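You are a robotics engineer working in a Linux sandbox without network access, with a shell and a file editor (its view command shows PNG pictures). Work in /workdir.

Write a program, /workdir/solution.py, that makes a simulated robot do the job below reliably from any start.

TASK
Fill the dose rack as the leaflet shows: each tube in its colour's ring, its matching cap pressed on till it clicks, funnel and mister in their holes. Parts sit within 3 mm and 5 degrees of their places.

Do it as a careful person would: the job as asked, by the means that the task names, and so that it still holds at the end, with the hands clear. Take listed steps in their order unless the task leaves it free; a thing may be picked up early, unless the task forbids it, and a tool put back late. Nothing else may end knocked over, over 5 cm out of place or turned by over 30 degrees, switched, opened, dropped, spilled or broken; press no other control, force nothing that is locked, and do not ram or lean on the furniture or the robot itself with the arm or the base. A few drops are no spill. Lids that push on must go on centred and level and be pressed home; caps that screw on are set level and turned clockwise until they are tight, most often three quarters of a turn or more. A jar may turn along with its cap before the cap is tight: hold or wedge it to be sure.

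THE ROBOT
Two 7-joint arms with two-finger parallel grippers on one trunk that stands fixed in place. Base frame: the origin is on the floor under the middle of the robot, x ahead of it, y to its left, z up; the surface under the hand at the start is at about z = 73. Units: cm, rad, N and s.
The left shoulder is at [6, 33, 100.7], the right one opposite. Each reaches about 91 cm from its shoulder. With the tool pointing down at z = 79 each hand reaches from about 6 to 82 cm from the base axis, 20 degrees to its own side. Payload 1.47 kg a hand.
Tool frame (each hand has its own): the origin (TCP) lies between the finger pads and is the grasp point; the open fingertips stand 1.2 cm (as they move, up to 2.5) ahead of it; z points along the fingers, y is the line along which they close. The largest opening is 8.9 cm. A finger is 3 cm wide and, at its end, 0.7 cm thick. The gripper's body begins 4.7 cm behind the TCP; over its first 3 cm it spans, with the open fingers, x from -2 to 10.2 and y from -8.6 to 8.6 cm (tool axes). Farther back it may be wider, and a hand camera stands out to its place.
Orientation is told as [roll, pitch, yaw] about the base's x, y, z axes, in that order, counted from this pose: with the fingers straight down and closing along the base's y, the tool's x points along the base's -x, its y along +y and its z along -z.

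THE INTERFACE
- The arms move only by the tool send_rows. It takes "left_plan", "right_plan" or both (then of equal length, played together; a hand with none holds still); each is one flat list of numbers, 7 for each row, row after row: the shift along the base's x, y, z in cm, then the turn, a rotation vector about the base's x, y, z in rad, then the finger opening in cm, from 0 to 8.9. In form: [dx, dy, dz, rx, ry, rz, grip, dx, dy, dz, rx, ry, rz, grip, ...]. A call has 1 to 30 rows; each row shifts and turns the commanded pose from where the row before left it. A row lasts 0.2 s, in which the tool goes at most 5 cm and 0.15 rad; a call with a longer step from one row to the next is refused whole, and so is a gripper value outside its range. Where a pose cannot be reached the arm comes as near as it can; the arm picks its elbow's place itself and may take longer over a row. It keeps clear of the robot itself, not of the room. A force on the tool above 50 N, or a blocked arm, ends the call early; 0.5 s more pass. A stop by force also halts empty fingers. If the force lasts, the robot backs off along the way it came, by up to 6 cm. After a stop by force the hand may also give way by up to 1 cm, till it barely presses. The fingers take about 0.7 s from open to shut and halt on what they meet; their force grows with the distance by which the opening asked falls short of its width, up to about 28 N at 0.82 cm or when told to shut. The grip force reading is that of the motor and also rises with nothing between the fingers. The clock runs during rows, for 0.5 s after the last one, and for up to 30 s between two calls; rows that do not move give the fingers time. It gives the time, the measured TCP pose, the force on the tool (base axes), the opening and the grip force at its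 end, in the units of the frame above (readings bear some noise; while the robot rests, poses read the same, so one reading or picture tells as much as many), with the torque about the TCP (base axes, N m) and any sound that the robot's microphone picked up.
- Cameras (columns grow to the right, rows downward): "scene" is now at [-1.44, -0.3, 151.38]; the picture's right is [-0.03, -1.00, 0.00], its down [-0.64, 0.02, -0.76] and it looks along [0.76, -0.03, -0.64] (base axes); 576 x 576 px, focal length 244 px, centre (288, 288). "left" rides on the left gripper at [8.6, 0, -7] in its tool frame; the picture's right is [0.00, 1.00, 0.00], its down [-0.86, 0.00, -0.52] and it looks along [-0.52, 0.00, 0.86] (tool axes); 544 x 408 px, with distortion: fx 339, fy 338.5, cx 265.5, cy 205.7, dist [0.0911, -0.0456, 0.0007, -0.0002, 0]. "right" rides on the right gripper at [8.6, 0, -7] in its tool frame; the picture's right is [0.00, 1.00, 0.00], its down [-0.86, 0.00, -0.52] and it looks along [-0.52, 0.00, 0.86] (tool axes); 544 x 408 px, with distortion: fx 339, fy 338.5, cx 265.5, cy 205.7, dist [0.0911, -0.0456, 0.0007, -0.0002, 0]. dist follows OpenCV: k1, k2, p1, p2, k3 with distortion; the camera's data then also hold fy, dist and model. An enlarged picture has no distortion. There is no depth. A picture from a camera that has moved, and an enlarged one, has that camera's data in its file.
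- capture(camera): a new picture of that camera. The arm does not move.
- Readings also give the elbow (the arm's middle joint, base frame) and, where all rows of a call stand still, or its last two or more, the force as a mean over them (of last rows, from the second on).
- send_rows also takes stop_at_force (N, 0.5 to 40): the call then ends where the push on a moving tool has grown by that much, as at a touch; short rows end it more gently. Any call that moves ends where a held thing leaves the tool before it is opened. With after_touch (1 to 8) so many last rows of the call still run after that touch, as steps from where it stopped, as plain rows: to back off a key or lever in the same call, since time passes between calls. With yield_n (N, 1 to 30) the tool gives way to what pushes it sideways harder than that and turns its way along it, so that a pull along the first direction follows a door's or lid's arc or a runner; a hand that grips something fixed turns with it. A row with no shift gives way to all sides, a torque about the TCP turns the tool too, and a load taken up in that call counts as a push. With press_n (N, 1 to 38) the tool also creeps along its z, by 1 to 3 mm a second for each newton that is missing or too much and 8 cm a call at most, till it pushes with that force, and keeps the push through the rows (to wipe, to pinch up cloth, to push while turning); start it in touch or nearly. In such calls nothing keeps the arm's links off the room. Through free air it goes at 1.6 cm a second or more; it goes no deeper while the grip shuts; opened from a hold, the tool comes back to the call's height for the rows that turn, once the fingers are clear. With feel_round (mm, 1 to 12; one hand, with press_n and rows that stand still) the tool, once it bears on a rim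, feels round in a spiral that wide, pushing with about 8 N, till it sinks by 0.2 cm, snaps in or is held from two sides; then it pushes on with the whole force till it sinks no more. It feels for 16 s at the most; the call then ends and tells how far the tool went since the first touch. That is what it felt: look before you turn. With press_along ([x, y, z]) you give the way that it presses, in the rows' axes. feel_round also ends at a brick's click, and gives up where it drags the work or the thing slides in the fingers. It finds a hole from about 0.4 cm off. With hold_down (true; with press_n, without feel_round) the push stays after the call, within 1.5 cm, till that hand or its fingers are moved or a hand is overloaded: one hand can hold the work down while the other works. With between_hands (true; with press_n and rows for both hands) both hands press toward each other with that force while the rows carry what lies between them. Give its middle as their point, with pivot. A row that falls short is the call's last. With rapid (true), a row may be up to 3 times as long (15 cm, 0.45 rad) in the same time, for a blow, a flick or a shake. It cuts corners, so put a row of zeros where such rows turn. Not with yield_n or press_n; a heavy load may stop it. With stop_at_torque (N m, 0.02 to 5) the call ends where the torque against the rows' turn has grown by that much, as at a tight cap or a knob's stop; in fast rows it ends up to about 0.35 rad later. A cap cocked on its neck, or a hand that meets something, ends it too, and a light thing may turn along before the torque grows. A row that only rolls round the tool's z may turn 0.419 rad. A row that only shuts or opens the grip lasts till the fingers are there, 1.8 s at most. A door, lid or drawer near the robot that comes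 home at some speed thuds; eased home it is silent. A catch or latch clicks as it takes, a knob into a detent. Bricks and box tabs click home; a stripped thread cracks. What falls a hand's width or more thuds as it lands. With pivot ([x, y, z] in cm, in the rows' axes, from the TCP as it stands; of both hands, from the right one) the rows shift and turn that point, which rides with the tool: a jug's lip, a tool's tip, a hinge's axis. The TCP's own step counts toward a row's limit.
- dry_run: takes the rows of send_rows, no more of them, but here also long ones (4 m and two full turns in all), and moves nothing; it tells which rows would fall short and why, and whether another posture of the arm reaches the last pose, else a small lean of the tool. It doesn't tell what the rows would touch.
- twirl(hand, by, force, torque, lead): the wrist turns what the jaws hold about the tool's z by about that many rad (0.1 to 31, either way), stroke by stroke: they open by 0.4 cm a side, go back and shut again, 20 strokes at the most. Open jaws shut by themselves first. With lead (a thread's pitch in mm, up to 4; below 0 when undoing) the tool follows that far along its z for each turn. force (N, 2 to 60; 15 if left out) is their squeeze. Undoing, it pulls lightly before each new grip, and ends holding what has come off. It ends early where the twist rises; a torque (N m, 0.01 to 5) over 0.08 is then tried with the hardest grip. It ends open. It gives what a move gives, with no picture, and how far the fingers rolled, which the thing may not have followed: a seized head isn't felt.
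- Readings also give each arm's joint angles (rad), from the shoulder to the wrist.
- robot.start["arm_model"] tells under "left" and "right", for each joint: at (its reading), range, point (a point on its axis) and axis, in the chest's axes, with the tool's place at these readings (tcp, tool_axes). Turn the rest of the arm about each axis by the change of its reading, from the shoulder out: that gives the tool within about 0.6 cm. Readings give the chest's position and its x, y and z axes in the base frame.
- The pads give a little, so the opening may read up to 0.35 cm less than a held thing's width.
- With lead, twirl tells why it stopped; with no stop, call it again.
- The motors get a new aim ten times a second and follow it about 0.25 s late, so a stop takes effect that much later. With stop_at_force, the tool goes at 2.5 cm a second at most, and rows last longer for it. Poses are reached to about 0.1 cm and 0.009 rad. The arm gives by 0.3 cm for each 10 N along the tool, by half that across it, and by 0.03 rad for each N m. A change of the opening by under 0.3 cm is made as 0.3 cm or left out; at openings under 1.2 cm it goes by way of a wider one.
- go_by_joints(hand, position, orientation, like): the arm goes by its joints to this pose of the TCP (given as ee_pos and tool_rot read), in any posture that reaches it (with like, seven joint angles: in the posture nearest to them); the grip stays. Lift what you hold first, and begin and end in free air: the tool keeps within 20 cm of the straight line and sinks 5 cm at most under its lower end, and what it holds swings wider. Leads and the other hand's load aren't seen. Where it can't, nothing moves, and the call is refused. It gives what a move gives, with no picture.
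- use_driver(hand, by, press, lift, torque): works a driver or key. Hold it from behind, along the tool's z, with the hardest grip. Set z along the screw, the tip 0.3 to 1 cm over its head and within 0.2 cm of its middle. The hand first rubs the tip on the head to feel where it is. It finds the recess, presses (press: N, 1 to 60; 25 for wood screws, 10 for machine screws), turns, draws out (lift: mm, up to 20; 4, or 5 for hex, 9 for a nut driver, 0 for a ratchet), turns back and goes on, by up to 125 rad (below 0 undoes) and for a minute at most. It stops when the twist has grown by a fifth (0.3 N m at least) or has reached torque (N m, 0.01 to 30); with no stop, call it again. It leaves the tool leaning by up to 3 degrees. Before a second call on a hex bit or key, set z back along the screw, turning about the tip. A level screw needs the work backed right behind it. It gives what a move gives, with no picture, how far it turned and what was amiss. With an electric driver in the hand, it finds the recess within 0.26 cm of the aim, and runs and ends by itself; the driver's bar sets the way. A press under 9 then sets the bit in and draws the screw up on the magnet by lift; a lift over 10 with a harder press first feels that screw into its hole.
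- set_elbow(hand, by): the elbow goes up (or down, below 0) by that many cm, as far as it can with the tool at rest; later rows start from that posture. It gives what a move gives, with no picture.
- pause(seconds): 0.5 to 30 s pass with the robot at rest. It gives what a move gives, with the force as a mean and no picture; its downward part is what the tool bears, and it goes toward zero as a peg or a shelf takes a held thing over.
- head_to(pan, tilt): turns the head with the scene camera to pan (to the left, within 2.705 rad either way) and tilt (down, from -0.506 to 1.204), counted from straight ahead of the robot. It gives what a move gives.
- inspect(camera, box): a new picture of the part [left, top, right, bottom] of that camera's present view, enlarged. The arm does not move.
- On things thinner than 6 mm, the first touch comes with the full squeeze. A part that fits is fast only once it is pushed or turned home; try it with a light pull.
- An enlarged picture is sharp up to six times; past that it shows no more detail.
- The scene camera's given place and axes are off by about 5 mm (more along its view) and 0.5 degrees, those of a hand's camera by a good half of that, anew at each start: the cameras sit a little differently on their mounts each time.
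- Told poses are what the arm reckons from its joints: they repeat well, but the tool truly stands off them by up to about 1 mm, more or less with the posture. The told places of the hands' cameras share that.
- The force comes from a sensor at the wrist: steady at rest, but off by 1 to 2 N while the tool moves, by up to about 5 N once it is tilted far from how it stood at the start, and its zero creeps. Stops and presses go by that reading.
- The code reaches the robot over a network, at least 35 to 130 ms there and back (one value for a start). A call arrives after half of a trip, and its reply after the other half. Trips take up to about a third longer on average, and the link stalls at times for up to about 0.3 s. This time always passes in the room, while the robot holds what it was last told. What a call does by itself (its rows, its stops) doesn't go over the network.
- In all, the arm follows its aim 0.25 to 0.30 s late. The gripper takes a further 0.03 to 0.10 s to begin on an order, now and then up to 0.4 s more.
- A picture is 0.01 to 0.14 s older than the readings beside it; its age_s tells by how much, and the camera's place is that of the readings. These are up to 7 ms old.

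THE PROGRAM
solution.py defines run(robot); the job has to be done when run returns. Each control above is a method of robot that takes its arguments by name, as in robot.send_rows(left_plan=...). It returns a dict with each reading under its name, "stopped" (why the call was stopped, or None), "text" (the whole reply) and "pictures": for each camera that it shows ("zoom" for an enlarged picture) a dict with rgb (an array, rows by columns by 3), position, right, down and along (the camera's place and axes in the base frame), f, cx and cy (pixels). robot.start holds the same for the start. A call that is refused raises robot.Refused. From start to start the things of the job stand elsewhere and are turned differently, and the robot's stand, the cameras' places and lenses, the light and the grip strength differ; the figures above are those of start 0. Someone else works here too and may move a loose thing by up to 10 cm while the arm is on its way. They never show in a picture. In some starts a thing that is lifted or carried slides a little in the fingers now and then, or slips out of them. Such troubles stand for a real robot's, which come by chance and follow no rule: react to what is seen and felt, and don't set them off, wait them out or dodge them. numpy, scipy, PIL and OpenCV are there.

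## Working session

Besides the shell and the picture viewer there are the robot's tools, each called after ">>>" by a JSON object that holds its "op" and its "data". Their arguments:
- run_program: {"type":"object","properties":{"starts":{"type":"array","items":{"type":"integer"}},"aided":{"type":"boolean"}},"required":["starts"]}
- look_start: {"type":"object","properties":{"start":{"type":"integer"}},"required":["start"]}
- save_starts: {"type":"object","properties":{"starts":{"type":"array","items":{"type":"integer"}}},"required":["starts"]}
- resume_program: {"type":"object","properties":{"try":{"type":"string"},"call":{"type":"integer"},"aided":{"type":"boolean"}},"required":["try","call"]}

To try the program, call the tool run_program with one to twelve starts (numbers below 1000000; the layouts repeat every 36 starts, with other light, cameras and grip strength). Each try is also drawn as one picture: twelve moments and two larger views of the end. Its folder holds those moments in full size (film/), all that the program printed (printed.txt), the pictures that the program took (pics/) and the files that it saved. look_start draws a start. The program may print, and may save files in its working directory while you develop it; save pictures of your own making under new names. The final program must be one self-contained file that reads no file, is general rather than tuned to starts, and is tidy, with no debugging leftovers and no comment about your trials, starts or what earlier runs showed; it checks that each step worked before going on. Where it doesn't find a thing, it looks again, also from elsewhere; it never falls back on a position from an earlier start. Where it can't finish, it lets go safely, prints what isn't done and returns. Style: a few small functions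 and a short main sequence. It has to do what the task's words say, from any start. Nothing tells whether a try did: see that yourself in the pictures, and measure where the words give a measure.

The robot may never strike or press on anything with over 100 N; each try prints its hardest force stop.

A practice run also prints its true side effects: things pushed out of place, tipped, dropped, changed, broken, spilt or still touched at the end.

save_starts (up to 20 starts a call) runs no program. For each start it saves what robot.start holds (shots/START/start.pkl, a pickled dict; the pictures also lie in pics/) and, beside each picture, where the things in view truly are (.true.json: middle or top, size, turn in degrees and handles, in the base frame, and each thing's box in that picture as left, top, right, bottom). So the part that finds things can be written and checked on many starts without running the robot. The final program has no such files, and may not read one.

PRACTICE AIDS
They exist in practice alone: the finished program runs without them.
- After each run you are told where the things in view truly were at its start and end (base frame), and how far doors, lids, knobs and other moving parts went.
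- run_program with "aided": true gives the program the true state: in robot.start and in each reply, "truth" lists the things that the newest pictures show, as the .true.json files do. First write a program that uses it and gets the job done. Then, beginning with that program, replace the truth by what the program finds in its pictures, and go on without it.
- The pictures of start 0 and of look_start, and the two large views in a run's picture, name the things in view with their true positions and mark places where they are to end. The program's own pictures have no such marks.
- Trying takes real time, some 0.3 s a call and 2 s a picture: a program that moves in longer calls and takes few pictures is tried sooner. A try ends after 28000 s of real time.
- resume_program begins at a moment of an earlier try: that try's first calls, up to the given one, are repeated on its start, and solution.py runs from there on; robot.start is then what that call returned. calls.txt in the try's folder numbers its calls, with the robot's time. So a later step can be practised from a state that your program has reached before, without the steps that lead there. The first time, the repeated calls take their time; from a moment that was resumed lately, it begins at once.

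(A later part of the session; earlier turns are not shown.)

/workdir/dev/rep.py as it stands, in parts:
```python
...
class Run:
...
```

```bash
cd /workdir && cat src/60_plan.py && sed -n 1,400p src/20_shapes.py | grep -n "def cap_shape" -A22
```

```text
# ---------------------------------------------------------------- planning

class Space:
    """Height maps of the bench, widened by ever larger margins."""
    CELL, CORNER, MARGINS = .25, np.array([-10, -100]), (.25, .6, 1.2)

    def __init__(self, bench, *without):
        x, y = np.meshgrid(np.arange(520), np.arange(800), indexing="ij", sparse=True)
        x, y = x * self.CELL + self.CORNER[0], y * self.CELL + self.CORNER[1]
        places = np.stack(np.broadcast_arrays(x, y, TABLE), -1)
        ground = TABLE + MAT_THICKNESS * (margin_within(MAT, bench.mat, places) > -.3)
        things = np.where((x > 100) | (y < -84), 130, np.where(abs(y) > 70, TABLE + 6, 0)).astype(np.float32)
        points = np.vstack([*bench.clouds(*without), apply(bench.mat, MAT_STUDS)])
        np.maximum.at(things, self.cells(points), points[:, 2])
        self.maps = []
        for margin in self.MARGINS:
            disc = cv2.getStructuringElement(cv2.MORPH_ELLIPSE, (int(margin / self.CELL) * 2 + 3,) * 2)
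            self.maps.append(np.maximum(cv2.dilate(things, disc) + .7 * margin, ground + .15 + .1 * margin))

    def cells(self, points):
        cells = np.clip(((points[..., :2] - self.CORNER) / self.CELL + .5).astype(int), 0, [519, 799])
        return cells[..., 0], cells[..., 1]

    def cramp(self, arm, poses, points):
        """What it costs that the tool's points or the wrist come near things; infinite where they may touch."""
        wrist, forearm = (v[:, None] for v in arm.posture(poses)[:2])
        belly = np.vstack([circle(3.5, -4.5, 6), circle(5.5, -1, 6)])
        points = np.hstack([apply(poses, points), *(wrist - back * forearm + belly for back in (0, 7, 14))])
        cells = self.cells(points)
        return np.array([np.inf, 2.5, .7, 0])[sum((points[..., 2] > heights[cells]).all(1) for heights in self.maps)]


def grips_of(part):
    """Tool poses in a part's frame that hold it well between the pads, and what speaks against each."""
    radius, low, high = part.band
    tip = fingertip(2 * radius)
    pitches = np.radians([0, *np.outer(GRIP_PITCHES, [1, -1]).ravel(), 180])
    fallen_cap = part.is_cap and part.pose[2, 2] < .8
    heights = steps(low - 1.3, high + 1.3, .28 if fallen_cap else .8)
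    pitch, height, bite = grid(pitches, heights, [-.3, .2, .8, 1.5]).T
    rotation = turn(np.outer(pitch, [0, 1, 0])) @ FINGERS_DOWN
    grips = frame(np.outer(height, UP) + rotation[..., 2] * (bite - tip)[:, None], rotation)
    inverse = np.linalg.inv(grips)
    x, _, z = np.moveaxis(apply(inverse, np.outer(np.arange(low + .05, high, .1), UP)), -1, 0)
    contact = .1 * np.sum((abs(x) < 1.4) & (z < tip - .1) & (z > tip - 4), 1)
    depth = -apply(inverse, part.shape.hull)[..., 2].min(1)
    good = (contact > .75) & (depth < 3.5)
    cost = 1.5 * (1 - np.minimum(contact / min(high - low, 2.4), 1)) + .25 * np.maximum(depth, 0)
    return grips[good], cost[good]


def aimed(pose, grip, like):
    """The tool's pose for a grip on a part at a pose, spun about the part's axis to be most like another."""
    tools = pose @ spins(720) @ grip
    return tools[np.argmax(np.sum(tools[:, :3, :3] * like[:3, :3], (1, 2)))]


def holds(space, arm, part, pose, grips, play):
    """For each grip on a part at a pose: the least cost of any spin, and the tool's pose for it."""
    tools = pose @ spins(48) @ grips[:, None]
    slant = abs(tools[..., 2, 1])
    costs = arm.strain(tools) + arm.strain(shifted(tools, 8 * UP)) / 2 + 15 * slant ** 2
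    costs[(slant > .42) | (costs > costs.min(1, keepdims=True) + 9)] = np.inf
    within = np.isfinite(costs)
    points = gripper_points(2 * part.band[0] + play, fingertip(2 * part.band[0]))
    if within.any():
        costs[within] += np.concatenate([space.cramp(arm, some, points) for some in chunks(tools[within])])
    best = np.arange(len(grips)), np.argmin(costs, 1)
    return costs[best], tools[best]


def viewpoints(space, arm, target, distance, count):
    """Tool poses that aim the hand's camera down at a point, from different sides."""
    leans = grid(steps(-.6, .6, .2), steps(-.6, .6, .2), [0])
    tools = tool_frame(np.zeros(3), leans[:, None], np.arange(24) * np.pi / 12).reshape(-1, 4, 4)
    tools = shifted(tools, target - rotate(tools, [HAND_CAMERA + distance * HAND_SIGHT])[:, 0])
    sights = rotate(tools, [HAND_SIGHT])[:, 0]
    costs = 3 * arm.strain(tools) + 3 * angle_between(sights, -UP) ** 2
    points = gripper_points(WIDE, fingertip(WIDE))
    costs[(space.cramp(arm, tools, points) > 0) | (apply(tools, points)[..., 2].min(1) < OVER_ALL)] = np.inf
    for _ in range(count):
        best = np.argmin(costs)
        if costs[best] < np.inf:
            yield tools[best]
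        costs += (2 * np.exp(-(angle_between(sights, sights[best]) / .5) ** 2)
                  + 2 * np.exp(-(angle_between(tools[:, :3, 1], tools[best, :3, 1]) / 1.2) ** 2))


def spare_spots(bench, part):
    """A few roomy flat places in front of both arms, the best first."""
    spots = grid(np.arange(32, 60, 1.5), np.arange(-30, 31, 1.5), [TABLE])
    others = np.vstack([cloud[::5] for cloud in bench.clouds(part)])
    room = cKDTree(others[:, :2]).query(spots[:, :2])[0]
    flat = abs(margin_within(MAT, bench.mat, spots)) > 5.5
    worth = np.minimum(room, 15) - .12 * abs(spots[:, 1]) - .15 * abs(spots[:, 0] - 41) - 99 * ~flat
    for _ in range(3):
        spot = spots[np.argmax(worth)]
        yield np.array([*spot[:2], bench.level(spot)])
        worth -= 50 * (np.linalg.norm(spots - spot, axis=1) < 9)


@dataclass
class Trip:
    cost: float
    arm: Arm
    part: Part
    grip: np.ndarray        # the tool in the part's frame
    take: np.ndarray        # the tool when it grips
    leave: np.ndarray       # the tool when it lets go
    stop: np.ndarray        # the part then; None if that is its place in the rack
    rolls: bool = False     # whether the fingertips only roll it along


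class Planner:
    """Finds the trips that bring one part to its place: straight, or by way of a spare spot."""

    def __init__(self, bench, arms, part, without=()):
        self.bench, self.arms, self.part = bench, arms, part
        self.space = Space(bench, part, *without)
        self.grips, self.grip_costs = grips_of(part)

    def takes(self):
        """For each arm that can get at the part: its grips, their costs and the tool's poses.

        Grips that have failed count against their like, and two failures call for the widest margin.
        """
        result, space = [], copy(self.space)
        failures = [tool for centre, tool in self.part.failures if np.linalg.norm(centre - self.part.centre) < 2]
        if len(failures) > 1:
            space.maps = [space.maps[-1]] * len(space.maps)
        for arm in self.arms:
            costs, tools = holds(space, arm, self.part, self.part.pose, self.grips, GRASP_PLAY)
            for failed in failures:
                costs += 2 * (np.sum(tools[:, :3, :3] * failed[:3, :3], (1, 2)) > 2.9)
            good = np.isfinite(costs)
            if good.any():
                result.append((arm, self.grips[good], (costs + self.grip_costs)[good], tools[good]))
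        return result

    def leaves(self, arm, stop, grips):
        if stop is not None:
            return holds(self.space, arm, self.part, stop, grips, GRASP_PLAY)
        costs, tools = holds(self.space, arm, self.part, self.bench.seat(self.part), grips, RELEASE_PLAY)
        camera = apply(grips, [HAND_CAMERA])[:, 0]
        blind = np.maximum(1 - np.hypot(camera[:, 0], camera[:, 1]) / 6.5, 0)
        askew = angle_between(grips[:, :3, 2], -UP) ** 2 * (12 if self.part.is_cap else 1)
        return costs + 14 * blind + askew, tools

    def stops(self, spot):
        """The rack and the poses at a spare spot, each with the cost of the trips still needed from there.

        An upturned part is first let go on its side, just clear of the table.
        """
        if self.part.is_upturned:
            return [(None, 99)] + [(shifted(rest, spot + height * UP), 10 * height)
                                   for rest in self.part.rests(np.pi / 2, 12) for height in (.3, .6, .9)]
        stops = [None] + [shifted(rest, spot) for tilt in self.part.tilts for rest in self.part.rests(tilt, 12)]
        costs = np.array([np.concatenate([self.leaves(arm, stop, self.grips)[0] + self.grip_costs / 2
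                                          for arm in self.arms]) for stop in stops])
        legs = np.min(costs[:, None] + costs, -1) + 2.5
        remaining = np.r_[0, np.full(len(stops) - 1, np.inf)]
        for _ in range(3):
            remaining = np.minimum(remaining, np.min(legs + remaining, 1))
        return list(zip(stops, np.minimum(remaining, 99)))

    def trips(self, takes, stops):
        """All first trips."""
        trips = []
        for arm, grips, costs, tools in takes:
            for stop, rest in stops:
                more, leaves = self.leaves(arm, stop, grips)
                trips += [Trip(cost, arm, self.part, *poses, stop)
                          for cost, *poses in zip(costs + more + rest, grips, tools, leaves)]
        return trips

    def best(self, takes=None):
        takes = takes or self.takes()
        trip = cheapest(self.trips(takes, [(None, 0)]), 5)
        for spot in spare_spots(self.bench, self.part):
            if takes and not trip:
                trip = cheapest(self.trips(takes, self.stops(spot)), 99)
        return trip

    def aside(self):
        takes, spot = self.takes(), next(spare_spots(self.bench, self.part))
        return cheapest(self.trips(takes, self.stops(spot)[1:])) if takes else None


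def cheapest(trips, limit=np.inf):
    """The cheapest trip below a limit whose poses the robot itself finds within reach."""
    refused = []
    for trip in sorted((trip for trip in trips if trip.cost < limit), key=lambda trip: trip.cost):
        turns = np.array([trip.take, trip.leave])[:, :3, :3]
        if len(refused) < 12 and not any(arm is trip.arm and np.allclose(turns, other, atol=.1)
                                         for arm, other in refused):
            lifted = shifted(np.array([trip.take, trip.leave]), 8 * UP)
            if trip.arm.can_follow([lifted[0], trip.take, *lifted, trip.leave]):
                return trip
            refused.append((trip.arm, turns))
    return None


def clearing_trip(bench, arms, part):
    """A trip that takes a loose thing out of the way to a part."""
    loose = [other for other in bench.known() if other is not part and not other.placed and other.trips < MOST_TRIPS]
    loose.sort(key=lambda other: np.linalg.norm(other.centre - part.centre))
    for group in [[other] for other in loose[:5]] + [loose[:count] for count in (2, 3, 4, 6, 18)]:
        if Planner(bench, arms, part, group).best():
            trip = next(filter(None, (Planner(bench, arms, other).aside() for other in group)), None)
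            if trip:
                return trip
    return None


def rolling_way(bench, arms, part):
    """The way in which a lying part is free to roll to where it can be gripped, or None."""
    others = cKDTree(np.vstack(bench.clouds(part)))
    ways = [sense * unit(np.cross(UP, part.pose[:3, 2])) for sense in (1, -1) if abs(part.pose[2, 2]) < .5]
    for length in (1.5, 3, 4.5, 6):
        ways = [way for way in ways if others.query(part.cloud + length * way)[0].min() > .4]
        for way in ways:
            if Planner(bench, arms, replace(part, pose=shifted(part.pose, length * way)), [part]).best():
                return way
    return None


def rolling_trip(bench, arms, part):
    """A stroke of the shut fingertips over a part that lies too hemmed in to be gripped."""
    way = rolling_way(bench, arms, part)
    if way is None:
        return None
    radius, low, high = part.band
    height, lean, yaw = grid(steps(low + .5, high - .5, 1), steps(-.9, .9, .1), [0, np.pi]).T
    takes = tool_frame(np.zeros(3), np.outer(lean, way), yaw + np.arctan2(way[1], way[0]))
    tops = apply(part.pose, np.outer(height, UP)) + (radius + .8) * UP
    takes = shifted(takes, tops - fingertip(0) * takes[:, :3, 2])
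    leaves, stop = shifted(takes, STROKE * way), shifted(part.pose, STROKE / 2 * way)
    space, trips = Space(bench, part), []
    for arm in arms:
        costs = sum(arm.strain(tools) + space.cramp(arm, tools, gripper_points(0, fingertip(0)))
                    for tools in (takes, leaves)) + .5 * abs(height - part.shape.middle[2])
        trips += [Trip(cost, arm, part, np.linalg.inv(part.pose) @ take, take, leave, stop, True)
                  for cost, take, leave in zip(costs, takes, leaves)]
    return cheapest(trips)


def next_trip(bench, arms, stages):
    """The listed order holds unless a later part of the same stage is much easier to get."""
    for parts in map(bench.pending, stages):
        trips = []
        for part in sorted(parts, key=lambda part: margin_within(RACK, bench.rack, part.centre) < 0):
            trips += filter(None, [Planner(bench, arms, part).best()])
            if trips and trips[-1].cost < 9:
                break
        trip = min(trips, key=lambda trip: trip.cost, default=None)
        for helping_trip in (clearing_trip, rolling_trip):
            trip = trip or next(filter(None, (helping_trip(bench, arms, part) for part in parts)), None)
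        if trip:
            return trip
    return None


154:def cap_shape(colour):
155-    return Lathe((0, 0, "plug"), (1.57, 0, None), (1.57, .72, colour), (1.94, .72, colour),
156-                 (1.94, 1.92, colour), (1.82, 2.03, colour), (.44, 2.03, "black"), (0, 2.03))
157-
158-
159-FUNNEL = Lathe((0, 0, None), (1.1, 0, "metal"), (1.35, 0, "mirror"), (1.35, 2.55, "mirror"), (2.8, 4.6, "metal"),
160-               (2.8, 5.67, "metal"), (2.56, 5.67, None), (2.56, 4.6, "metal"), (1.1, 2.55, None), (0, 2.55))
161-MISTER = Lathe((0, 0, "amber"), (1.08, 0, "amber"), (1.08, 5, "amber"), (.8, 5.15, "black"),
162-               (.8, 6.35, "black"), (.59, 6.35, "black"), (.59, 7.52, "black"), (0, 7.52))
163-RACK = Board((12.4, 30, RACK_HEIGHT), "walnut", RINGS.items(), PLAIN_HOLES.values())
164-RACK_FEET = grid([-5.4, 5.4], [-14.2, 14.2], [-RACK_HEIGHT])
165-MAT = Board((32.4, 84, MAT_THICKNESS), "mat")
166-STUD_CENTRES = grid([.5], [-37.5, 37.5], [.65])
167-MAT_STUDS = np.vstack([circle(r, .65, 24) + centre for r in (1, 2) for centre in STUD_CENTRES])
168-LEAFLET = Board((29.7, 42, .6), "paper")
169-
170-
```

```bash
cd /workdir && sed -n 186,193p runs/027_start1028/calls.txt | cut -c1-200; cp solution.py mine/ok_027_again.py
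cat > /tmp/mk.py <<'E'
exec(open('/workdir/dev/rep.py').read())
import sys
R=Run('027_start1028')
rows=np.array(R.log[189][1]['right_plan']).reshape(-1,7)
k=int(sys.argv[1]); dwell=int(sys.argv[2])
rows=np.vstack([rows[:1],*[[[0,0,0,0,0,0,rows[0,6]]]]*dwell,rows[1:k]])
open('/workdir/solution.py','w').write(f'''
def run(robot):
    print(robot.start["right_ee_pos"], robot.start["right_opening"])
    r = robot.send_rows(right_plan={rows.ravel().tolist()})
    print([l for l in r["text"].splitlines() if l.startswith(("right_ee", "right_ft", "heard", "time", "right_joint"))], r["stopped"])
''')
E
python /tmp/mk.py 4 0; cat solution.py | cut -c1-300
```

```text
186 380.2 s send_rows
187 382.5 s send_rows
188 384.7 s send_rows
189 386.6 s send_rows
190 391.7 s send_rows
191 393.3 s send_rows
192 394.7 s go_by_joints
193 394.8 s inspect

def run(robot):
    print(robot.start["right_ee_pos"], robot.start["right_opening"])
    r = robot.send_rows(right_plan=[0.0, 0.0, 3.358679698132377, 0.0, 0.0, 0.0, 4.68, -0.7292105263157893, -1.7918421052631572, 0.3263505342596744, -0.003244872861795504, 0.007500870752289723, -0.03264425956365652, 4.68, -1.4584210526315786, -3.5836842105263162, 0.6527010685193488, -0.00662140622445
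    print([l for l in r["text"].splitlines() if l.startswith(("right_ee", "right_ft", "heard", "time", "right_joint"))], r["stopped"])
```

>>> {"op": "resume_program", "data": {"try": "027_start1028", "call": 189}}

```text
start 1028: the program ran to its end; ended at 389 s after 1 calls; force stops 0; side effects: bc cap purple is still touched; picture: runs/028_start1028/film.png
truly, at the start (base frame, cm): walnut dose rack middle [56.5, 2.5, 75.7], turned -90.0 degrees; red dose tube middle [82.4, -15.5, 74.8], turned 0.0 degrees; yellow dose tube middle [65.8, 23.4, 78.2], turned -109.0 degrees; blue dose tube middle [82.1, -22.3, 74.8], turned 0.0 degrees; pink dose tube middle [70.3, 10.5, 78.2], turned -114.0 degrees; green dose tube middle [73.0, 28.2, 78.2], turned 58.0 degrees; purple dose tube middle [70.2, -13.3, 78.2], turned -148.0 degrees; orange dose tube middle [67.4, -20.5, 78.2], turned 59.0 degrees; white dose tube middle [70.2, 37.2, 78.2], turned -177.0 degrees; bean funnel middle [64.3, -38.8, 76.8], turned -165.0 degrees; bean mister middle [80.8, 34.0, 74.1], turned -90.0 degrees; red tube cap middle [48.8, 41.7, 75.0], turned -167.0 degrees; yellow tube cap middle [42.1, -27.9, 74.0], turned -88.0 degrees; blue tube cap middle [40.5, 19.8, 74.0], turned 147.0 degrees; pink tube cap middle [56.9, -25.3, 75.0], turned 66.0 degrees; green tube cap middle [48.5, -36.5, 75.0], turned 67.0 degrees
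truly, at the end (base frame, cm): walnut dose rack middle [56.5, 2.5, 75.7], turned -90.0 degrees; red dose tube middle [82.4, -15.5, 74.8], turned 0.0 degrees; yellow dose tube middle [65.8, 23.4, 78.2], turned -109.0 degrees; blue dose tube middle [82.1, -22.3, 74.8], turned 0.0 degrees; pink dose tube middle [70.3, 10.5, 78.2], turned -114.0 degrees; green dose tube middle [59.6, 14.1, 79.5], turned -31.0 degrees; purple dose tube middle [59.5, 8.5, 79.5], turned -135.0 degrees; orange dose tube middle [59.6, 2.7, 79.5], turned -105.0 degrees; white dose tube middle [59.5, -3.0, 79.5], turned 130.0 degrees; bean funnel middle [64.3, -38.8, 76.8], turned -165.0 degrees; bean mister middle [80.8, 34.0, 74.1], turned -90.0 degrees; red tube cap middle [48.8, 41.7, 75.0], turned -167.0 degrees; yellow tube cap middle [42.1, -27.9, 74.0], turned -88.0 degrees; blue tube cap middle [40.5, 19.8, 74.0], turned 147.0 degrees; pink tube cap middle [56.9, -25.3, 75.0], turned 66.0 degrees; green tube cap middle [59.6, 14.1, 84.0], turned 44.0 degrees
[59.71, 14.09, 86.23] 4.64
['time: 388.9', 'right_ee_pos: [55.77, 5.08, 88.78]', 'right_ft_force: [0.1, -0.1, -0.1]', 'right_joint angles: [0.74, 0.522, -0.145, 1.599, 0.216, 0.923, -0.649]', 'heard: pop'] None
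```

```bash
cd /workdir && python /tmp/mk.py 1 0 && cat > /tmp/b.py <<'E'
import pickle,glob,numpy as np,collections
np.set_printoptions(precision=2,suppress=True,linewidth=200)
out=collections.defaultdict(list)
for d in sorted(glob.glob('/workdir/runs/02[67]_*')):
    try: start,log=pickle.load(open(d+'/replies.pkl','rb'))[:2]
    except Exception as e: continue
    r=dict(start); hist={'left':[], 'right':[]}
    for i,(name,kw,rep) in enumerate(log):
        if not isinstance(rep,dict) or name=='dry_run': continue
        if name=='send_rows':
            side='left' if 'left_plan' in kw else 'right'
            rows=np.array(kw[side+'_plan']).reshape(-1,7)
            kind='press%d'%kw['press_n'] if 'press_n' in kw else 'stop' if rep['stopped'] else 'short' if 'out of reach' in rep['text'] else 'grip' if not rows[:,:6].any() else 'move'
            if kind=='move':
                e=np.array(rep[side+'_ee_pos'])-np.array(r[side+'_ee_pos'])-rows[:,:3].sum(0)
                out[tuple(hist[side][-2:])].append((*e,d[-9:],i+1))
            hist[side].append(kind)
        r.update({k:v for k,v in rep.items() if k!='pictures'})
for k,v in sorted(out.items()):
    e=np.array([x[:3] for x in v]); print(k,len(v),'dz pct',np.percentile(e[:,2],[0,5,50,95,100]),'dxy max',np.linalg.norm(e[:,:2],axis=1).max().round(2), min(v,key=lambda x:x[2])[3:])
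E
python /tmp/b.py
```

```text
() 47 dz pct [-0.09 -0.05  0.02  0.08  0.12] dxy max 0.16 ('start1025', 3)
('grip', 'grip') 8 dz pct [-0.07 -0.06  0.05  0.11  0.12] dxy max 0.16 ('start1023', 342)
('grip', 'move') 891 dz pct [-0.16 -0.08  0.01  0.15  0.46] dxy max 0.24 ('start1014', 479)
('grip', 'short') 1 dz pct [0.06 0.06 0.06 0.06 0.06] dxy max 0.03 ('start1025', 256)
('move',) 47 dz pct [-0.11 -0.11 -0.03  0.06  0.1 ] dxy max 0.14 ('start1027', 9)
('move', 'grip') 468 dz pct [-0.18 -0.1  -0.03  0.05  0.13] dxy max 0.29 ('start1028', 412)
('move', 'move') 1921 dz pct [-0.42 -0.13 -0.01  0.1   0.29] dxy max 0.27 ('start1021', 298)
('move', 'short') 3 dz pct [-0.1  -0.1  -0.09  0.04  0.05] dxy max 0.12 ('start1016', 373)
('move', 'stop') 1 dz pct [-0.05 -0.05 -0.05 -0.05 -0.05] dxy max 0.05 ('start1008', 420)
('press10', 'grip') 1 dz pct [-0.74 -0.74 -0.74 -0.74 -0.74] dxy max 0.1 ('start1008', 95)
('press16', 'grip') 80 dz pct [-1.45 -1.23 -0.98 -0.68 -0.58] dxy max 0.41 ('start1016', 164)
('press27', 'grip') 109 dz pct [-2.57 -2.3  -1.86 -1.42 -1.04] dxy max 0.65 ('start1028', 190)
('press38', 'grip') 3 dz pct [-2.99 -2.94 -2.5  -0.32 -0.08] dxy max 0.87 ('start1022', 167)
('press6', 'move') 1 dz pct [0.08 0.08 0.08 0.08 0.08] dxy max 0.1 ('start1028', 394)
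('press8', 'grip') 7 dz pct [-0.84 -0.75 -0.07 -0.01 -0.01] dxy max 0.99 ('start1025', 244)
('short',) 1 dz pct [0.18 0.18 0.18 0.18 0.18] dxy max 0.14 ('start1028', 2)
('short', 'move') 3 dz pct [-0.05 -0.05 -0.05  0.09  0.11] dxy max 0.06 ('start1025', 258)
('short', 'short') 1 dz pct [0.01 0.01 0.01 0.01 0.01] dxy max 0.04 ('start1012', 124)
('stop', 'grip') 268 dz pct [-0.14 -0.08  0.    0.09  0.14] dxy max 0.21 ('start1028', 229)
('stop', 'move') 1 dz pct [0. 0. 0. 0. 0.] dxy max 0.07 ('start1008', 429)
('stop', 'press6') 1 dz pct [-0.5 -0.5 -0.5 -0.5 -0.5] dxy max 0.13 ('start1028', 393)
```

>>> {"op": "resume_program", "data": {"try": "027_start1028", "call": 189}}

```text
start 1028: the program ran to its end; ended at 388 s after 1 calls; force stops 0; side effects: none; picture: runs/029_start1028/film.png
truly, at the start (base frame, cm): walnut dose rack middle [56.5, 2.5, 75.7], turned -90.0 degrees; red dose tube middle [82.4, -15.5, 74.8], turned 0.0 degrees; yellow dose tube middle [65.8, 23.4, 78.2], turned -109.0 degrees; blue dose tube middle [82.1, -22.3, 74.8], turned 0.0 degrees; pink dose tube middle [70.3, 10.5, 78.2], turned -114.0 degrees; green dose tube middle [73.0, 28.2, 78.2], turned 58.0 degrees; purple dose tube middle [70.2, -13.3, 78.2], turned -148.0 degrees; orange dose tube middle [67.4, -20.5, 78.2], turned 59.0 degrees; white dose tube middle [70.2, 37.2, 78.2], turned -177.0 degrees; bean funnel middle [64.3, -38.8, 76.8], turned -165.0 degrees; bean mister middle [80.8, 34.0, 74.1], turned -90.0 degrees; red tube cap middle [48.8, 41.7, 75.0], turned -167.0 degrees; yellow tube cap middle [42.1, -27.9, 74.0], turned -88.0 degrees; blue tube cap middle [40.5, 19.8, 74.0], turned 147.0 degrees; pink tube cap middle [56.9,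 -25.3, 75.0], turned 66.0 degrees; green tube cap middle [48.5, -36.5, 75.0], turned 67.0 degrees
truly, at the end (base frame, cm): walnut dose rack middle [56.5, 2.5, 75.7], turned -90.0 degrees; yellow dose tube middle [65.8, 23.4, 78.2], turned -109.0 degrees; pink dose tube middle [70.3, 10.5, 78.2], turned -114.0 degrees; green dose tube middle [59.6, 14.1, 79.5], turned -31.0 degrees; purple dose tube middle [59.6, 8.5, 79.5], turned -137.0 degrees; orange dose tube middle [59.6, 2.6, 79.5], turned -103.0 degrees; white dose tube middle [59.5, -3.0, 79.5], turned 130.0 degrees; bean mister middle [80.8, 34.0, 74.1], turned -90.0 degrees; red tube cap middle [48.8, 41.7, 75.0], turned -167.0 degrees; yellow tube cap middle [42.1, -27.9, 74.0], turned -88.0 degrees; blue tube cap middle [40.5, 19.8, 74.0], turned 147.0 degrees; green tube cap middle [59.6, 14.1, 84.0], turned 44.0 degrees; purple tube cap middle [59.6, 8.5, 84.0], turned -31.0 degrees; orange tube cap middle [59.6, 2.6, 84.0], turned -38.0 degrees; white tube cap middle [59.5, -3.0, 84.0], turned -125.0 degrees; dose parts board middle [61.0, 2.5, 74.1], turned -90.0 degrees
[59.71, 14.09, 86.23] 4.64
['time: 387.5', 'right_ee_pos: [59.43, 13.83, 87.03]', 'right_ft_force: [0.2, 0.0, -0.2]', 'right_joint angles: [0.75, 0.848, -0.103, 1.114, 0.209, 1.049, -0.714]'] None
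```

```bash
cd /workdir && cat > solution.py <<'E'
def run(robot):
    def go(rows, **o):
        r = robot.send_rows(right_plan=[v for row in rows for v in row], **o)
        print(rows[0], len(rows), o, [l for l in r["text"].splitlines() if l.startswith(("right_ee", "right_ft", "heard", "time"))], r["stopped"])
    print(robot.start["right_ee_pos"], robot.start["right_opening"], robot.start["right_ft_force"])
    go([[0, 0, 0, 0, 0, 0, 0]] * 2)
    go([[0, 0, .05, 0, 0, 0, 0]] * 2)
    go([[0, 0, 0, 0, 0, 0, 4.68]])
    go([[0, 0, .05, 0, 0, 0, 4.68]] * 2)
    go([[0, 0, .05, 0, 0, 0, 4.68]] * 2)
    go([[0, 0, 1, 0, 0, 0, 4.68]] * 4)
E
```

```text
(no output)
```

>>> {"op": "resume_program", "data": {"try": "027_start1028", "call": 188}}

```text
start 1028: the program ran to its end; ended at 392 s after 6 calls; force stops 0; side effects: none; picture: runs/030_start1028/film.png
truly, at the start (base frame, cm): walnut dose rack middle [56.5, 2.5, 75.7], turned -90.0 degrees; red dose tube middle [82.4, -15.5, 74.8], turned 0.0 degrees; yellow dose tube middle [65.8, 23.4, 78.2], turned -109.0 degrees; blue dose tube middle [82.1, -22.3, 74.8], turned 0.0 degrees; pink dose tube middle [70.3, 10.5, 78.2], turned -114.0 degrees; green dose tube middle [73.0, 28.2, 78.2], turned 58.0 degrees; purple dose tube middle [70.2, -13.3, 78.2], turned -148.0 degrees; orange dose tube middle [67.4, -20.5, 78.2], turned 59.0 degrees; white dose tube middle [70.2, 37.2, 78.2], turned -177.0 degrees; bean funnel middle [64.3, -38.8, 76.8], turned -165.0 degrees; bean mister middle [80.8, 34.0, 74.1], turned -90.0 degrees; red tube cap middle [48.8, 41.7, 75.0], turned -167.0 degrees; yellow tube cap middle [42.1, -27.9, 74.0], turned -88.0 degrees; blue tube cap middle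 [40.5, 19.8, 74.0], turned 147.0 degrees; pink tube cap middle [56.9, -25.3, 75.0], turned 66.0 degrees; green tube cap middle [48.5, -36.5, 75.0], turned 67.0 degrees
truly, at the end (base frame, cm): walnut dose rack middle [56.5, 2.5, 75.7], turned -90.0 degrees; yellow dose tube middle [65.8, 23.4, 78.2], turned -109.0 degrees; pink dose tube middle [70.3, 10.5, 78.2], turned -114.0 degrees; green dose tube middle [59.6, 14.1, 79.5], turned -31.0 degrees; purple dose tube middle [59.6, 8.5, 79.5], turned -137.0 degrees; orange dose tube middle [59.6, 2.6, 79.5], turned -103.0 degrees; white dose tube middle [59.5, -3.0, 79.5], turned 130.0 degrees; bean mister middle [80.8, 34.0, 74.1], turned -90.0 degrees; red tube cap middle [48.8, 41.7, 75.0], turned -167.0 degrees; yellow tube cap middle [42.1, -27.9, 74.0], turned -88.0 degrees; blue tube cap middle [40.5, 19.8, 74.0], turned 147.0 degrees; green tube cap middle [59.6, 14.1, 84.0], turned 44.0 degrees; purple tube cap middle [59.6, 8.5, 84.0], turned -31.0 degrees; orange tube cap middle [59.6, 2.6, 84.0], turned -38.0 degrees; white tube cap middle [59.5, -3.0, 84.0], turned -125.0 degrees; dose parts board middle [61.0, 2.5, 74.1], turned -90.0 degrees
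[59.71, 14.11, 86.22] 3.87 [-6.1, -5.3, 26.9]
[0, 0, 0, 0, 0, 0, 0] 2 {} ['time: 385.8', 'right_ee_pos: [59.71, 14.12, 86.22]', 'right_ft_force: [-5.8, -5.1, 27.0]'] None
[0, 0, 0.05, 0, 0, 0, 0] 2 {} ['time: 386.8', 'right_ee_pos: [59.69, 14.12, 86.21]', 'right_ft_force: [-5.3, -4.7, 25.5]'] None
[0, 0, 0, 0, 0, 0, 4.68] 1 {} ['time: 388.7', 'right_ee_pos: [59.68, 14.11, 86.22]', 'right_ft_force: [0.6, 0.0, -0.3]'] None
[0, 0, 0.05, 0, 0, 0, 4.68] 2 {} ['time: 389.8', 'right_ee_pos: [59.5, 13.88, 83.92]', 'right_ft_force: [0.1, -0.1, 0.1]'] None
[0, 0, 0.05, 0, 0, 0, 4.68] 2 {} ['time: 390.8', 'right_ee_pos: [59.52, 13.89, 84.07]', 'right_ft_force: [0.0, -0.1, 0.2]'] None
[0, 0, 1, 0, 0, 0, 4.68] 4 {} ['time: 392.2', 'right_ee_pos: [59.44, 13.86, 88.09]', 'right_ft_force: [0.3, 0.0, -0.1]'] None
```

```bash
cd /workdir && cat dev/ed.py && cat dev/tail.py && cat src/30_vision.py
```

```text
def sub(p,*pairs):
    p='/workdir/'+p; s=open(p).read()
    for a,b in pairs:
        assert a in s,(p,a); s=s.replace(a,b)
    open(p,'w').write(s)
def between(p,a,b,new):
    p='/workdir/'+p; s=open(p).read(); i=s.index(a); j=s.index(b,i) if b else len(s); open(p,'w').write(s[:i]+new+s[j:])


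# ======== development logging (not in the final program)
import pickle as _pk, time as _tm, traceback as _tb
np.set_printoptions(precision=2, suppress=True, linewidth=200)
_LOG = []; _ST = {'n': 0, 't0': _tm.time(), 'time': 0, 'out': []}
def _say(*a):
    line = f"[{_ST['n']} t{_ST['time']:.0f} r{_tm.time()-_ST['t0']:.0f}] " + ' '.join(str(x) for x in a)
    _ST['out'].append(line)
    if _ST.get('echo'): print(line, flush=True)
def _pp(P):
    if P is None: return 'None'
    z = P[:3, 2]; return f"{P[:3,3]} tilt{np.degrees(np.arccos(np.clip(z[2],-1,1))):.1f} az{np.degrees(np.arctan2(z[1],z[0])):.0f}"
class _Rec:
    def __init__(s, r):
        s.r = r; s.start = r.start; s.Refused = r.Refused
    def __getattr__(s, name):
        def call(**kw):
            _ST['n'] += 1
            if _ST['time'] > 1700: raise KeyboardInterrupt('dev time limit')
            try: rep = getattr(s.r, name)(**kw)
            except s.Refused as e:
                _LOG.append((name, kw, str(e))); _say('REFUSED', name, e); raise
            keep = dict(rep)
            if keep.get('pictures'): keep['pictures'] = {k: {**v, 'rgb': None} for k, v in keep['pictures'].items()}
            _LOG.append((name, kw, keep)); _ST['time'] = rep.get('time', _ST['time'])
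            if 'truth' in rep: _ST['truth'] = rep['truth']
            if name == 'dry_run' and 'fall short' in rep['text'] or name == 'dry_run' and _ST.setdefault('dry', 0) < 2: _ST['dry'] = _ST.get('dry', 0) + 1; _say('   dry', rep['text'][:260].replace('\n', ' | '))
            if name == 'go_by_joints': _say('   UNWIND', kw['hand'], rep[kw['hand'] + '_joint angles'])
            if name == 'send_rows':
                h = 'left' if 'left_plan' in kw else 'right'; o = {k: v for k, v in kw.items() if 'plan' not in k and k != 'press_along'}
                extra = [l[:150] for l in rep['text'].splitlines() if not l.startswith(('time', 'left_', 'right_', 'chest', 'head ', 'truth')) and 'as much as was asked' not in l and 'joints allow' not in l and 'stops so far' not in l]
                if o or rep['stopped'] or extra: _say('   send', h[0], o, 'STOP' if rep['stopped'] else '', rep[h + '_ee_pos'], 'F', rep[h + '_ft_force'], 'o', rep[h + '_opening'], extra)
            return rep
        return call
def _wrap(owner, name, after):
    f = owner[name] if isinstance(owner, dict) else getattr(owner, name)
    def g(*a, **k):
        r = f(*a, **k); after(r, *a, **k); return r
    if isinstance(owner, dict): owner[name] = g
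    else: setattr(owner, name, g)
_G = globals(); _FITS = []
_wrap(_G, 'best_fit', lambda r, *a, **k: _FITS.append(r))
_wrap(Cameras, 'calibrate', lambda r, s, *a: _say('calibrated', _pp(r[0]), 'misfit', round(r[1], 2), {k: (m[:3, 3], 1000 * Rotation.from_matrix(m[:3, :3]).as_rotvec()) for k, m in s.mounts.items()}))
_wrap(Bench, 'find_mat', lambda r, s, v: _say('mat', r, _pp(s.mat), 'rack', _pp(s.rack)))
def _leaf(r, s, v):
    if 'leaf' not in _ST or abs(_ST['leaf'] - s.leaflet).max() > .5: _say('LEAFLET' + ('-MOVED' if _ST['n'] > 45 else ''), _pp(s.leaflet)); _ST['leaf'] = s.leaflet
_wrap(Bench, 'find_leaflet', _leaf)
_wrap(Bench, 'find_part', lambda r, s, v, p: _say('  find', p.name, len(v), _pp(r[0]), round(r[1], 2)))
_wrap(Bench, 'rack_in', lambda r, s, v, d: _say('  rack', v.camera[0], _pp(r[0]), round(r[1], 2)))
_wrap(Bench, 'gone', lambda r, s, v: r and _say('  GONE', v.camera, [p.name for p in r]))
_wrap(Bench, 'refit', lambda r, *a: _ST.update(refit=r))
_wrap(Bench, 'confirm', lambda r, s, v, p: _say('  confirm', r, _pp(_ST['refit'][0]), round(_ST['refit'][1], 2)))
_wrap(_G, 'next_trip', lambda t, b, a, st: (t or b.left_over(st) or len(st) == 6) and _say('TRIP', ('none', [p.name for p in b.left_over(st)]) if t is None else f"{t.part.name} {t.arm.side} c{t.cost:.1f} beta{np.degrees(np.arctan2(-t.grip[0,2],-t.grip[2,2])):.0f} grip{t.grip[:3,3]} from {_pp(t.part.pose)} stop {_pp(t.stop)}"))
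_wrap(_G, 'fetch', lambda r, c, t: _say('  fetch', r, t.arm.opening, _pp(np.linalg.inv(t.grip))))
_wrap(_G, 'measure_grip', lambda r, v, t: _say('  grip', r, *[f"{_pp(np.linalg.inv(t.arm.pose) @ f[0])} {f[1]:.2f} |" for f in _FITS[-2:]]))
_wrap(_G, 'sight_seat', lambda r, c, t: _say('  seat', _pp(r), 'held', _pp(held_pose(t))))
_wrap(_G, 'push_in', lambda r, t, s: _say('  INSERT', r, 'gap', round(gap(t, s), 2), _pp(held_pose(t))))
_wrap(_G, 'as_planned', lambda r, t, s: r or _say('  STRAYED'))
_wrap(_G, 'descend', lambda r, *a: r or _say('  TOUCHED'))
_wrap(Cell, 'travel', lambda r, *a: r or _say('  TRAVELFAIL'))
_wrap(_G, 'set_down', lambda r, c, t: _say('  set down', _pp(t.part.pose)))
_SNAP = {}
_wrap(Cell, '__init__', lambda r, s, robot: _ST.update(cell=s))
def _snap(v, s, name, *a):
    b = _ST['cell'].bench
    _SNAP[_ST['n']] = dict(camera=name, mount=s.mounts[name].copy(), grey=s.greys[name], rack=b.rack, mat=b.mat, leaflet=b.leaflet, parts={p.name: (p.pose, p.placed) for p in b.parts.values()}, trip=_ST.get('trip') and (_ST['trip'].part.name, _ST['trip'].grip, _ST['trip'].take, _ST['trip'].leave))
_wrap(Cameras, 'look', _snap)
_wrap(_G, 'roll', lambda r, c, t: _say('  ROLL', r))
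for _n in ('approach', 'sight_seat', 'set_down'):
    _G[_n] = (lambda f: lambda c, t, *a: (_ST.update(trip=t), f(c, t, *a))[1])(_G[_n])
_run = run
def run(robot):
    try: _run(_Rec(robot))
    except BaseException: _say(_tb.format_exc()); print(_tb.format_exc()[-900:])
    finally:
        if not _ST.get('echo'):
            open('log.txt', 'w').write('\n'.join(_ST['out']) + '\n')
            st = dict(robot.start); _pk.dump((st, _LOG, _SNAP), open('replies.pkl', 'wb'))
# ---------------------------------------------------------------- vision

def ramp(value, low, high, soft):
    return np.clip(np.minimum(value - low, high - value) / soft + 1, 0, 1)


def likeness(rgb, paint, shade=1):
    """How well colours match paints, from 0 to 1. Shade may dim, pale or warm them."""
    hue, slack, least_sat, most_sat, least, most = np.moveaxis(np.asarray(paint, np.float32), -1, 0)
    best = 0
    for light in [1, np.float32(GLOW)][:1 + (shade < .5)]:
        hsv = cv2.cvtColor((rgb / light).reshape(1, -1, 3), cv2.COLOR_RGB2HSV).reshape(rgb.shape)
        best = np.maximum(best, ramp((hsv[..., 0] - hue + 180) % 360 - 180, -slack, slack, 7)
                          * ramp(hsv[..., 1], least_sat * min(shade + .25, 1), most_sat, .12)
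                          * ramp(hsv[..., 2], least * shade, most, .25 * shade))
    return best


class View:
    """An undistorted picture with its camera's pose and colours corrected."""

    def __init__(self, camera, picture, mount, grey):
        self.camera, self.fingers, self.shade = camera, [], 1
        axes = np.column_stack([picture[key] for key in ("right", "down", "along")])
        self.told = frame(picture["position"], Rotation.from_matrix(axes).as_matrix())
        self.pose = self.told @ mount
        self.f, self.centre = picture["f"], np.array([picture["cx"], picture["cy"]]) - .5
        rgb = picture["rgb"] * np.interp(picture["rgb"], [243, 255], [1, 1.1])    # clipped channels are brighter
        self.rgb = cv2.GaussianBlur((rgb / grey).astype(np.float32), (0, 0), .6)
        self.size = np.array(self.rgb.shape[1::-1])
        self.depths = np.full(self.size[::-1] // 4 + 1, np.inf, np.float32)

    @property
    def eye(self):
        return self.pose[:3, 3]

    def project(self, points):
        local = (points - self.eye) @ self.pose[:3, :3]
        depth = np.maximum(local[..., 2], .1)
        return local[..., :2] * (self.f / depth)[..., None] + self.centre, depth

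    def on_level(self, pixels, z):
        rays = rotate(self.pose, np.column_stack([(pixels - self.centre) / self.f, np.ones(len(pixels))]))
        return self.eye + rays * ((z - self.eye[2]) / np.minimum(rays[:, 2], -1e-3))[:, None]

    def sample(self, pixels, image=None):
        image = self.rgb if image is None else image
        count = pixels.size // 2
        where = np.resize(pixels.astype(np.float32), (count // 512 + 1, 512, 2))
        values = cv2.remap(image, where, None, cv2.INTER_LINEAR, borderMode=cv2.BORDER_REPLICATE)
        return values.reshape(where.size // 2, -1)[:count].reshape(pixels.shape[:-1] + image.shape[2:])

    def inside(self, pixels):
        return ((pixels > 3) & (pixels < self.size - 4)).all(-1)

    def screen(self, clouds):
        """Notes the point clouds of things that may hide what is sought."""
        self.depths[:] = np.inf
        for cloud in clouds:
            pixels, depth = self.project(cloud)
            keep = self.inside(pixels) & (depth > 2)
            if keep.any():
                layer = np.full_like(self.depths, np.inf)
                np.minimum.at(layer, tuple((pixels[keep] // 4).astype(int).T[::-1]), depth[keep])
                width = int(.07 * self.f / np.median(depth[keep]) + .9) * 2 + 1
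                self.depths = np.minimum(self.depths, cv2.erode(layer, np.ones((width, width))))

    def sees(self, pixels, depth):
        u, v = np.moveaxis(np.clip(pixels, 0, self.size - 1).astype(int) // 4, -1, 0)
        return self.inside(pixels) & (depth < self.depths[v, u] + .9)

    def busy(self, width):
        """The strongest colour step within so many pixels of each pixel, from 0 to 1."""
        size = (int(width) * 2 + 1,) * 2
        rise = np.hypot(*(np.linalg.norm(cv2.Sobel(self.rgb, -1, d, 1 - d), axis=2) for d in (0, 1)))
        return cv2.blur(cv2.dilate(rise / (rise + .4), np.ones(size)), size)

    def stands_out(self, pixels, scale):
        """Whether pixels lie on or by something unlike its surroundings; scale is pixels per cm."""
        small = cv2.convertScaleAbs(cv2.resize(self.rgb, None, fx=.25, fy=.25, interpolation=cv2.INTER_AREA), alpha=100)
        odd = cv2.absdiff(small, cv2.medianBlur(small, int(1.5 * scale) * 2 + 1)).max(2)
        return self.sample(pixels / 4, cv2.dilate(odd, np.ones((int(.3 * scale) * 2 + 1,) * 2))) > 22


@dataclass
class Matches:
    """Where the edges of a shape were met in a picture, for each of several poses."""
    points: np.ndarray
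    normals: np.ndarray
    offsets: np.ndarray
    quality: np.ndarray
    shown: np.ndarray
    seen: np.ndarray
    slack: np.ndarray

    @property
    def merit(self):
        return self.quality / (1 + (self.offsets / self.slack) ** 4)


def match_edges(view, shape, poses, reach):
    """Seeks across each edge, about `reach` cm either way, for a step that leaves its paint."""
    points, along, shown, paint = shape.edges(poses, view.eye)
    pixels, depth = view.project(points)
    tangents = unit(view.project(points + .01 * along)[0] - pixels)
    normals = tangents[..., ::-1] * [-1, 1]
    slack = np.maximum(reach * view.f / depth, 1.5)
    pitch = np.maximum(slack / 8, .8)
    taps = np.arange(-11, 12) * pitch[..., None]
    lines = pixels[..., None, :] + taps[..., None] * normals[..., None, :]
    aside = 1.5 * (pitch[..., None] * tangents)[..., None, :]
    ahead, behind = view.sample(lines + aside), view.sample(lines - aside)
    rgb = (ahead + behind + view.sample(lines)) / 3
    rise = np.linalg.norm(rgb[..., 2:, :] - rgb[..., :-2, :], axis=-1)
    before, here, after = rise[..., 1:-3], rise[..., 2:-2], rise[..., 3:-1]
    askew = np.linalg.norm(ahead - behind, axis=-1)[..., 3:-3]
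    painted = likeness(rgb, paint[:, None], view.shade)
    quality = (here ** 2 / (here ** 2 + askew ** 2 + (.05 * view.shade) ** 2) * (here >= np.maximum(before, after))
               * np.maximum(painted[..., 1:-5], painted[..., :-6])
               * (1 - .4 * painted[..., 6:] * (paint[:, 1:2] < 90)))
    offsets = taps[..., 3:-3] + pitch[..., None] * np.clip(
        (after - before) / np.maximum(4 * here - 2 * before - 2 * after, 1e-6), -.5, .5)
    best = np.argmax(quality / (1 + (offsets / slack[..., None]) ** 2), -1)[..., None]
    offsets, quality = (np.take_along_axis(v, best, -1)[..., 0] for v in (offsets, quality))
    seen = shown & view.sees(pixels, depth)
    return Matches(points, normals, offsets, quality * seen, shown, seen, slack)


def slopes_of(view, found, pivots):
    """How the matched edges move across themselves, in pixels, with a twist about the pivots."""
    pixels = view.project(found.points)[0]
    slopes = np.stack([np.sum((view.project(found.points + d)[0] - pixels) * found.normals, -1)
                       for d in np.eye(3) * .01], -1) / .01
    return np.concatenate([slopes, np.cross(found.points - pivots, slopes)], -1)


def fit(views, shape, poses, spread, axes=np.eye(3), reaches=(.9, .5, .3, .15, .08)):
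    """Draws poses onto the edges in pictures. Spread: the likely shift and turn along the axes."""
    basis = np.kron(np.eye(2), axes) * spread
    moved = np.zeros((len(poses), 6, 1))
    for reach in reaches:
        pivots = apply(poses, [shape.middle])
        found = [match_edges(view, shape, poses, reach) for view in views]
        slopes = np.hstack([slopes_of(view, f, pivots) for view, f in zip(views, found)]) @ basis
        offsets, quality, slack = (np.hstack(v)[..., None]
                                   for v in zip(*((f.offsets, f.quality, f.slack) for f in found)))
        misses = offsets
        for scale in (1, .5, .33):
            pull = np.swapaxes(slopes * quality / ((scale * slack) ** 2 + misses ** 2), 1, 2)
            step = np.linalg.solve(pull @ slopes + np.eye(6), pull @ offsets - moved)
            misses = offsets - slopes @ step
        moved += step
        poses = nudged(poses, step[..., 0] @ basis.T, pivots[:, 0])
    return poses


def mean_seen(*samples):
    """The mean of what pictures show, from (values, seen, shown) for each; a mostly hidden thing earns less."""
    earned, seen, shown = np.moveaxis([[np.sum(values * seen, -1), seen.sum(-1), shown.sum(-1)]
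                                       for values, seen, shown in samples], 1, 0)
    return earned.sum(0) / np.maximum(np.maximum(seen.sum(0), .35 * shown.max(0)), 1e-6)


def skin_samples(view, shape, poses, stride=1):
    points, weights, paint = shape.skin(poses, view.eye, stride)
    pixels, depth = view.project(points)
    return likeness(view.sample(pixels), paint, view.shade), weights * view.sees(pixels, depth), weights


def edge_samples(view, shape, poses):
    """Edge points that crowd on one spot of the picture share their weight."""
    found = match_edges(view, shape, poses, .08)
    crowds = [cKDTree(pixels[shown]).query_ball_point(pixels, .2 * view.f / depth, return_length=True)
              for pixels, depth, shown in zip(*view.project(found.points), found.shown)]
    weights = 1 / np.maximum(crowds, 1)
    return found.merit, found.seen * weights, found.shown * weights


def score(views, shape, poses):
    """How well poses explain pictures (0 to 1), and the most of a thing that any of them has in sight."""
    edges = [edge_samples(view, shape, poses) for view in views]
    skins = [skin_samples(view, shape, poses) for view in views]
    sights = [[seen.sum(-1) / np.maximum(shown.sum(-1), 3) for _, seen, shown in some] for some in (edges, skins)]
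    return mean_seen(*edges) * mean_seen(*skins), np.min(sights, 0).max(0)


def agreement(view, shape, poses):
    """The share of the edges in sight that lie where they should; a half if none is in sight."""
    found = match_edges(view, shape, poses, .08)
    return (found.merit.sum(-1) + 2) / (found.seen.sum(-1) + 4)


def outline_score(view, shape, poses, busy):
    points, _, shown, _ = shape.edges(poses, view.eye, 5)
    pixels, depth = view.project(points)
    return mean_seen((view.sample(pixels, busy), shown & view.sees(pixels, depth), shown))


def chunks(poses):
    return np.array_split(poses, len(poses) // 1000 + 1)


def promising(view, shape, poses, keep):
    """A few distinct poses out of many, by a rough comparison with a picture."""
    if len(poses) <= keep:
        return poses
    skin = np.concatenate([mean_seen(skin_samples(view, shape, some, 3)) for some in chunks(poses)])
    order = np.argsort(-skin)[:max(min(np.sum(skin > .7 * skin.max()), 20000), 500)]
    poses = poses[order]
    busy = view.busy(.15 * view.f / np.median(view.project(poses[:, :3, 3])[1]))
    rough = skin[order] * np.concatenate([outline_score(view, shape, some, busy) for some in chunks(poses)]) ** 2
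    places, chosen = apply(poses, shape.hull[[0, -1]]), []
    for _ in range(keep):
        chosen.append(np.argmax(rough))
        rough *= np.minimum(np.linalg.norm(places - places[chosen[-1]], axis=-1).max(1) / 2, 1) ** .2
    return poses[chosen]


def best_fit(views, shape, poses, spread, axes=np.eye(3)):
    poses = fit(views, shape, poses, spread, axes)
    scores = score(views, shape, poses)[0]
    return poses[np.argmax(scores)], scores.max()
```

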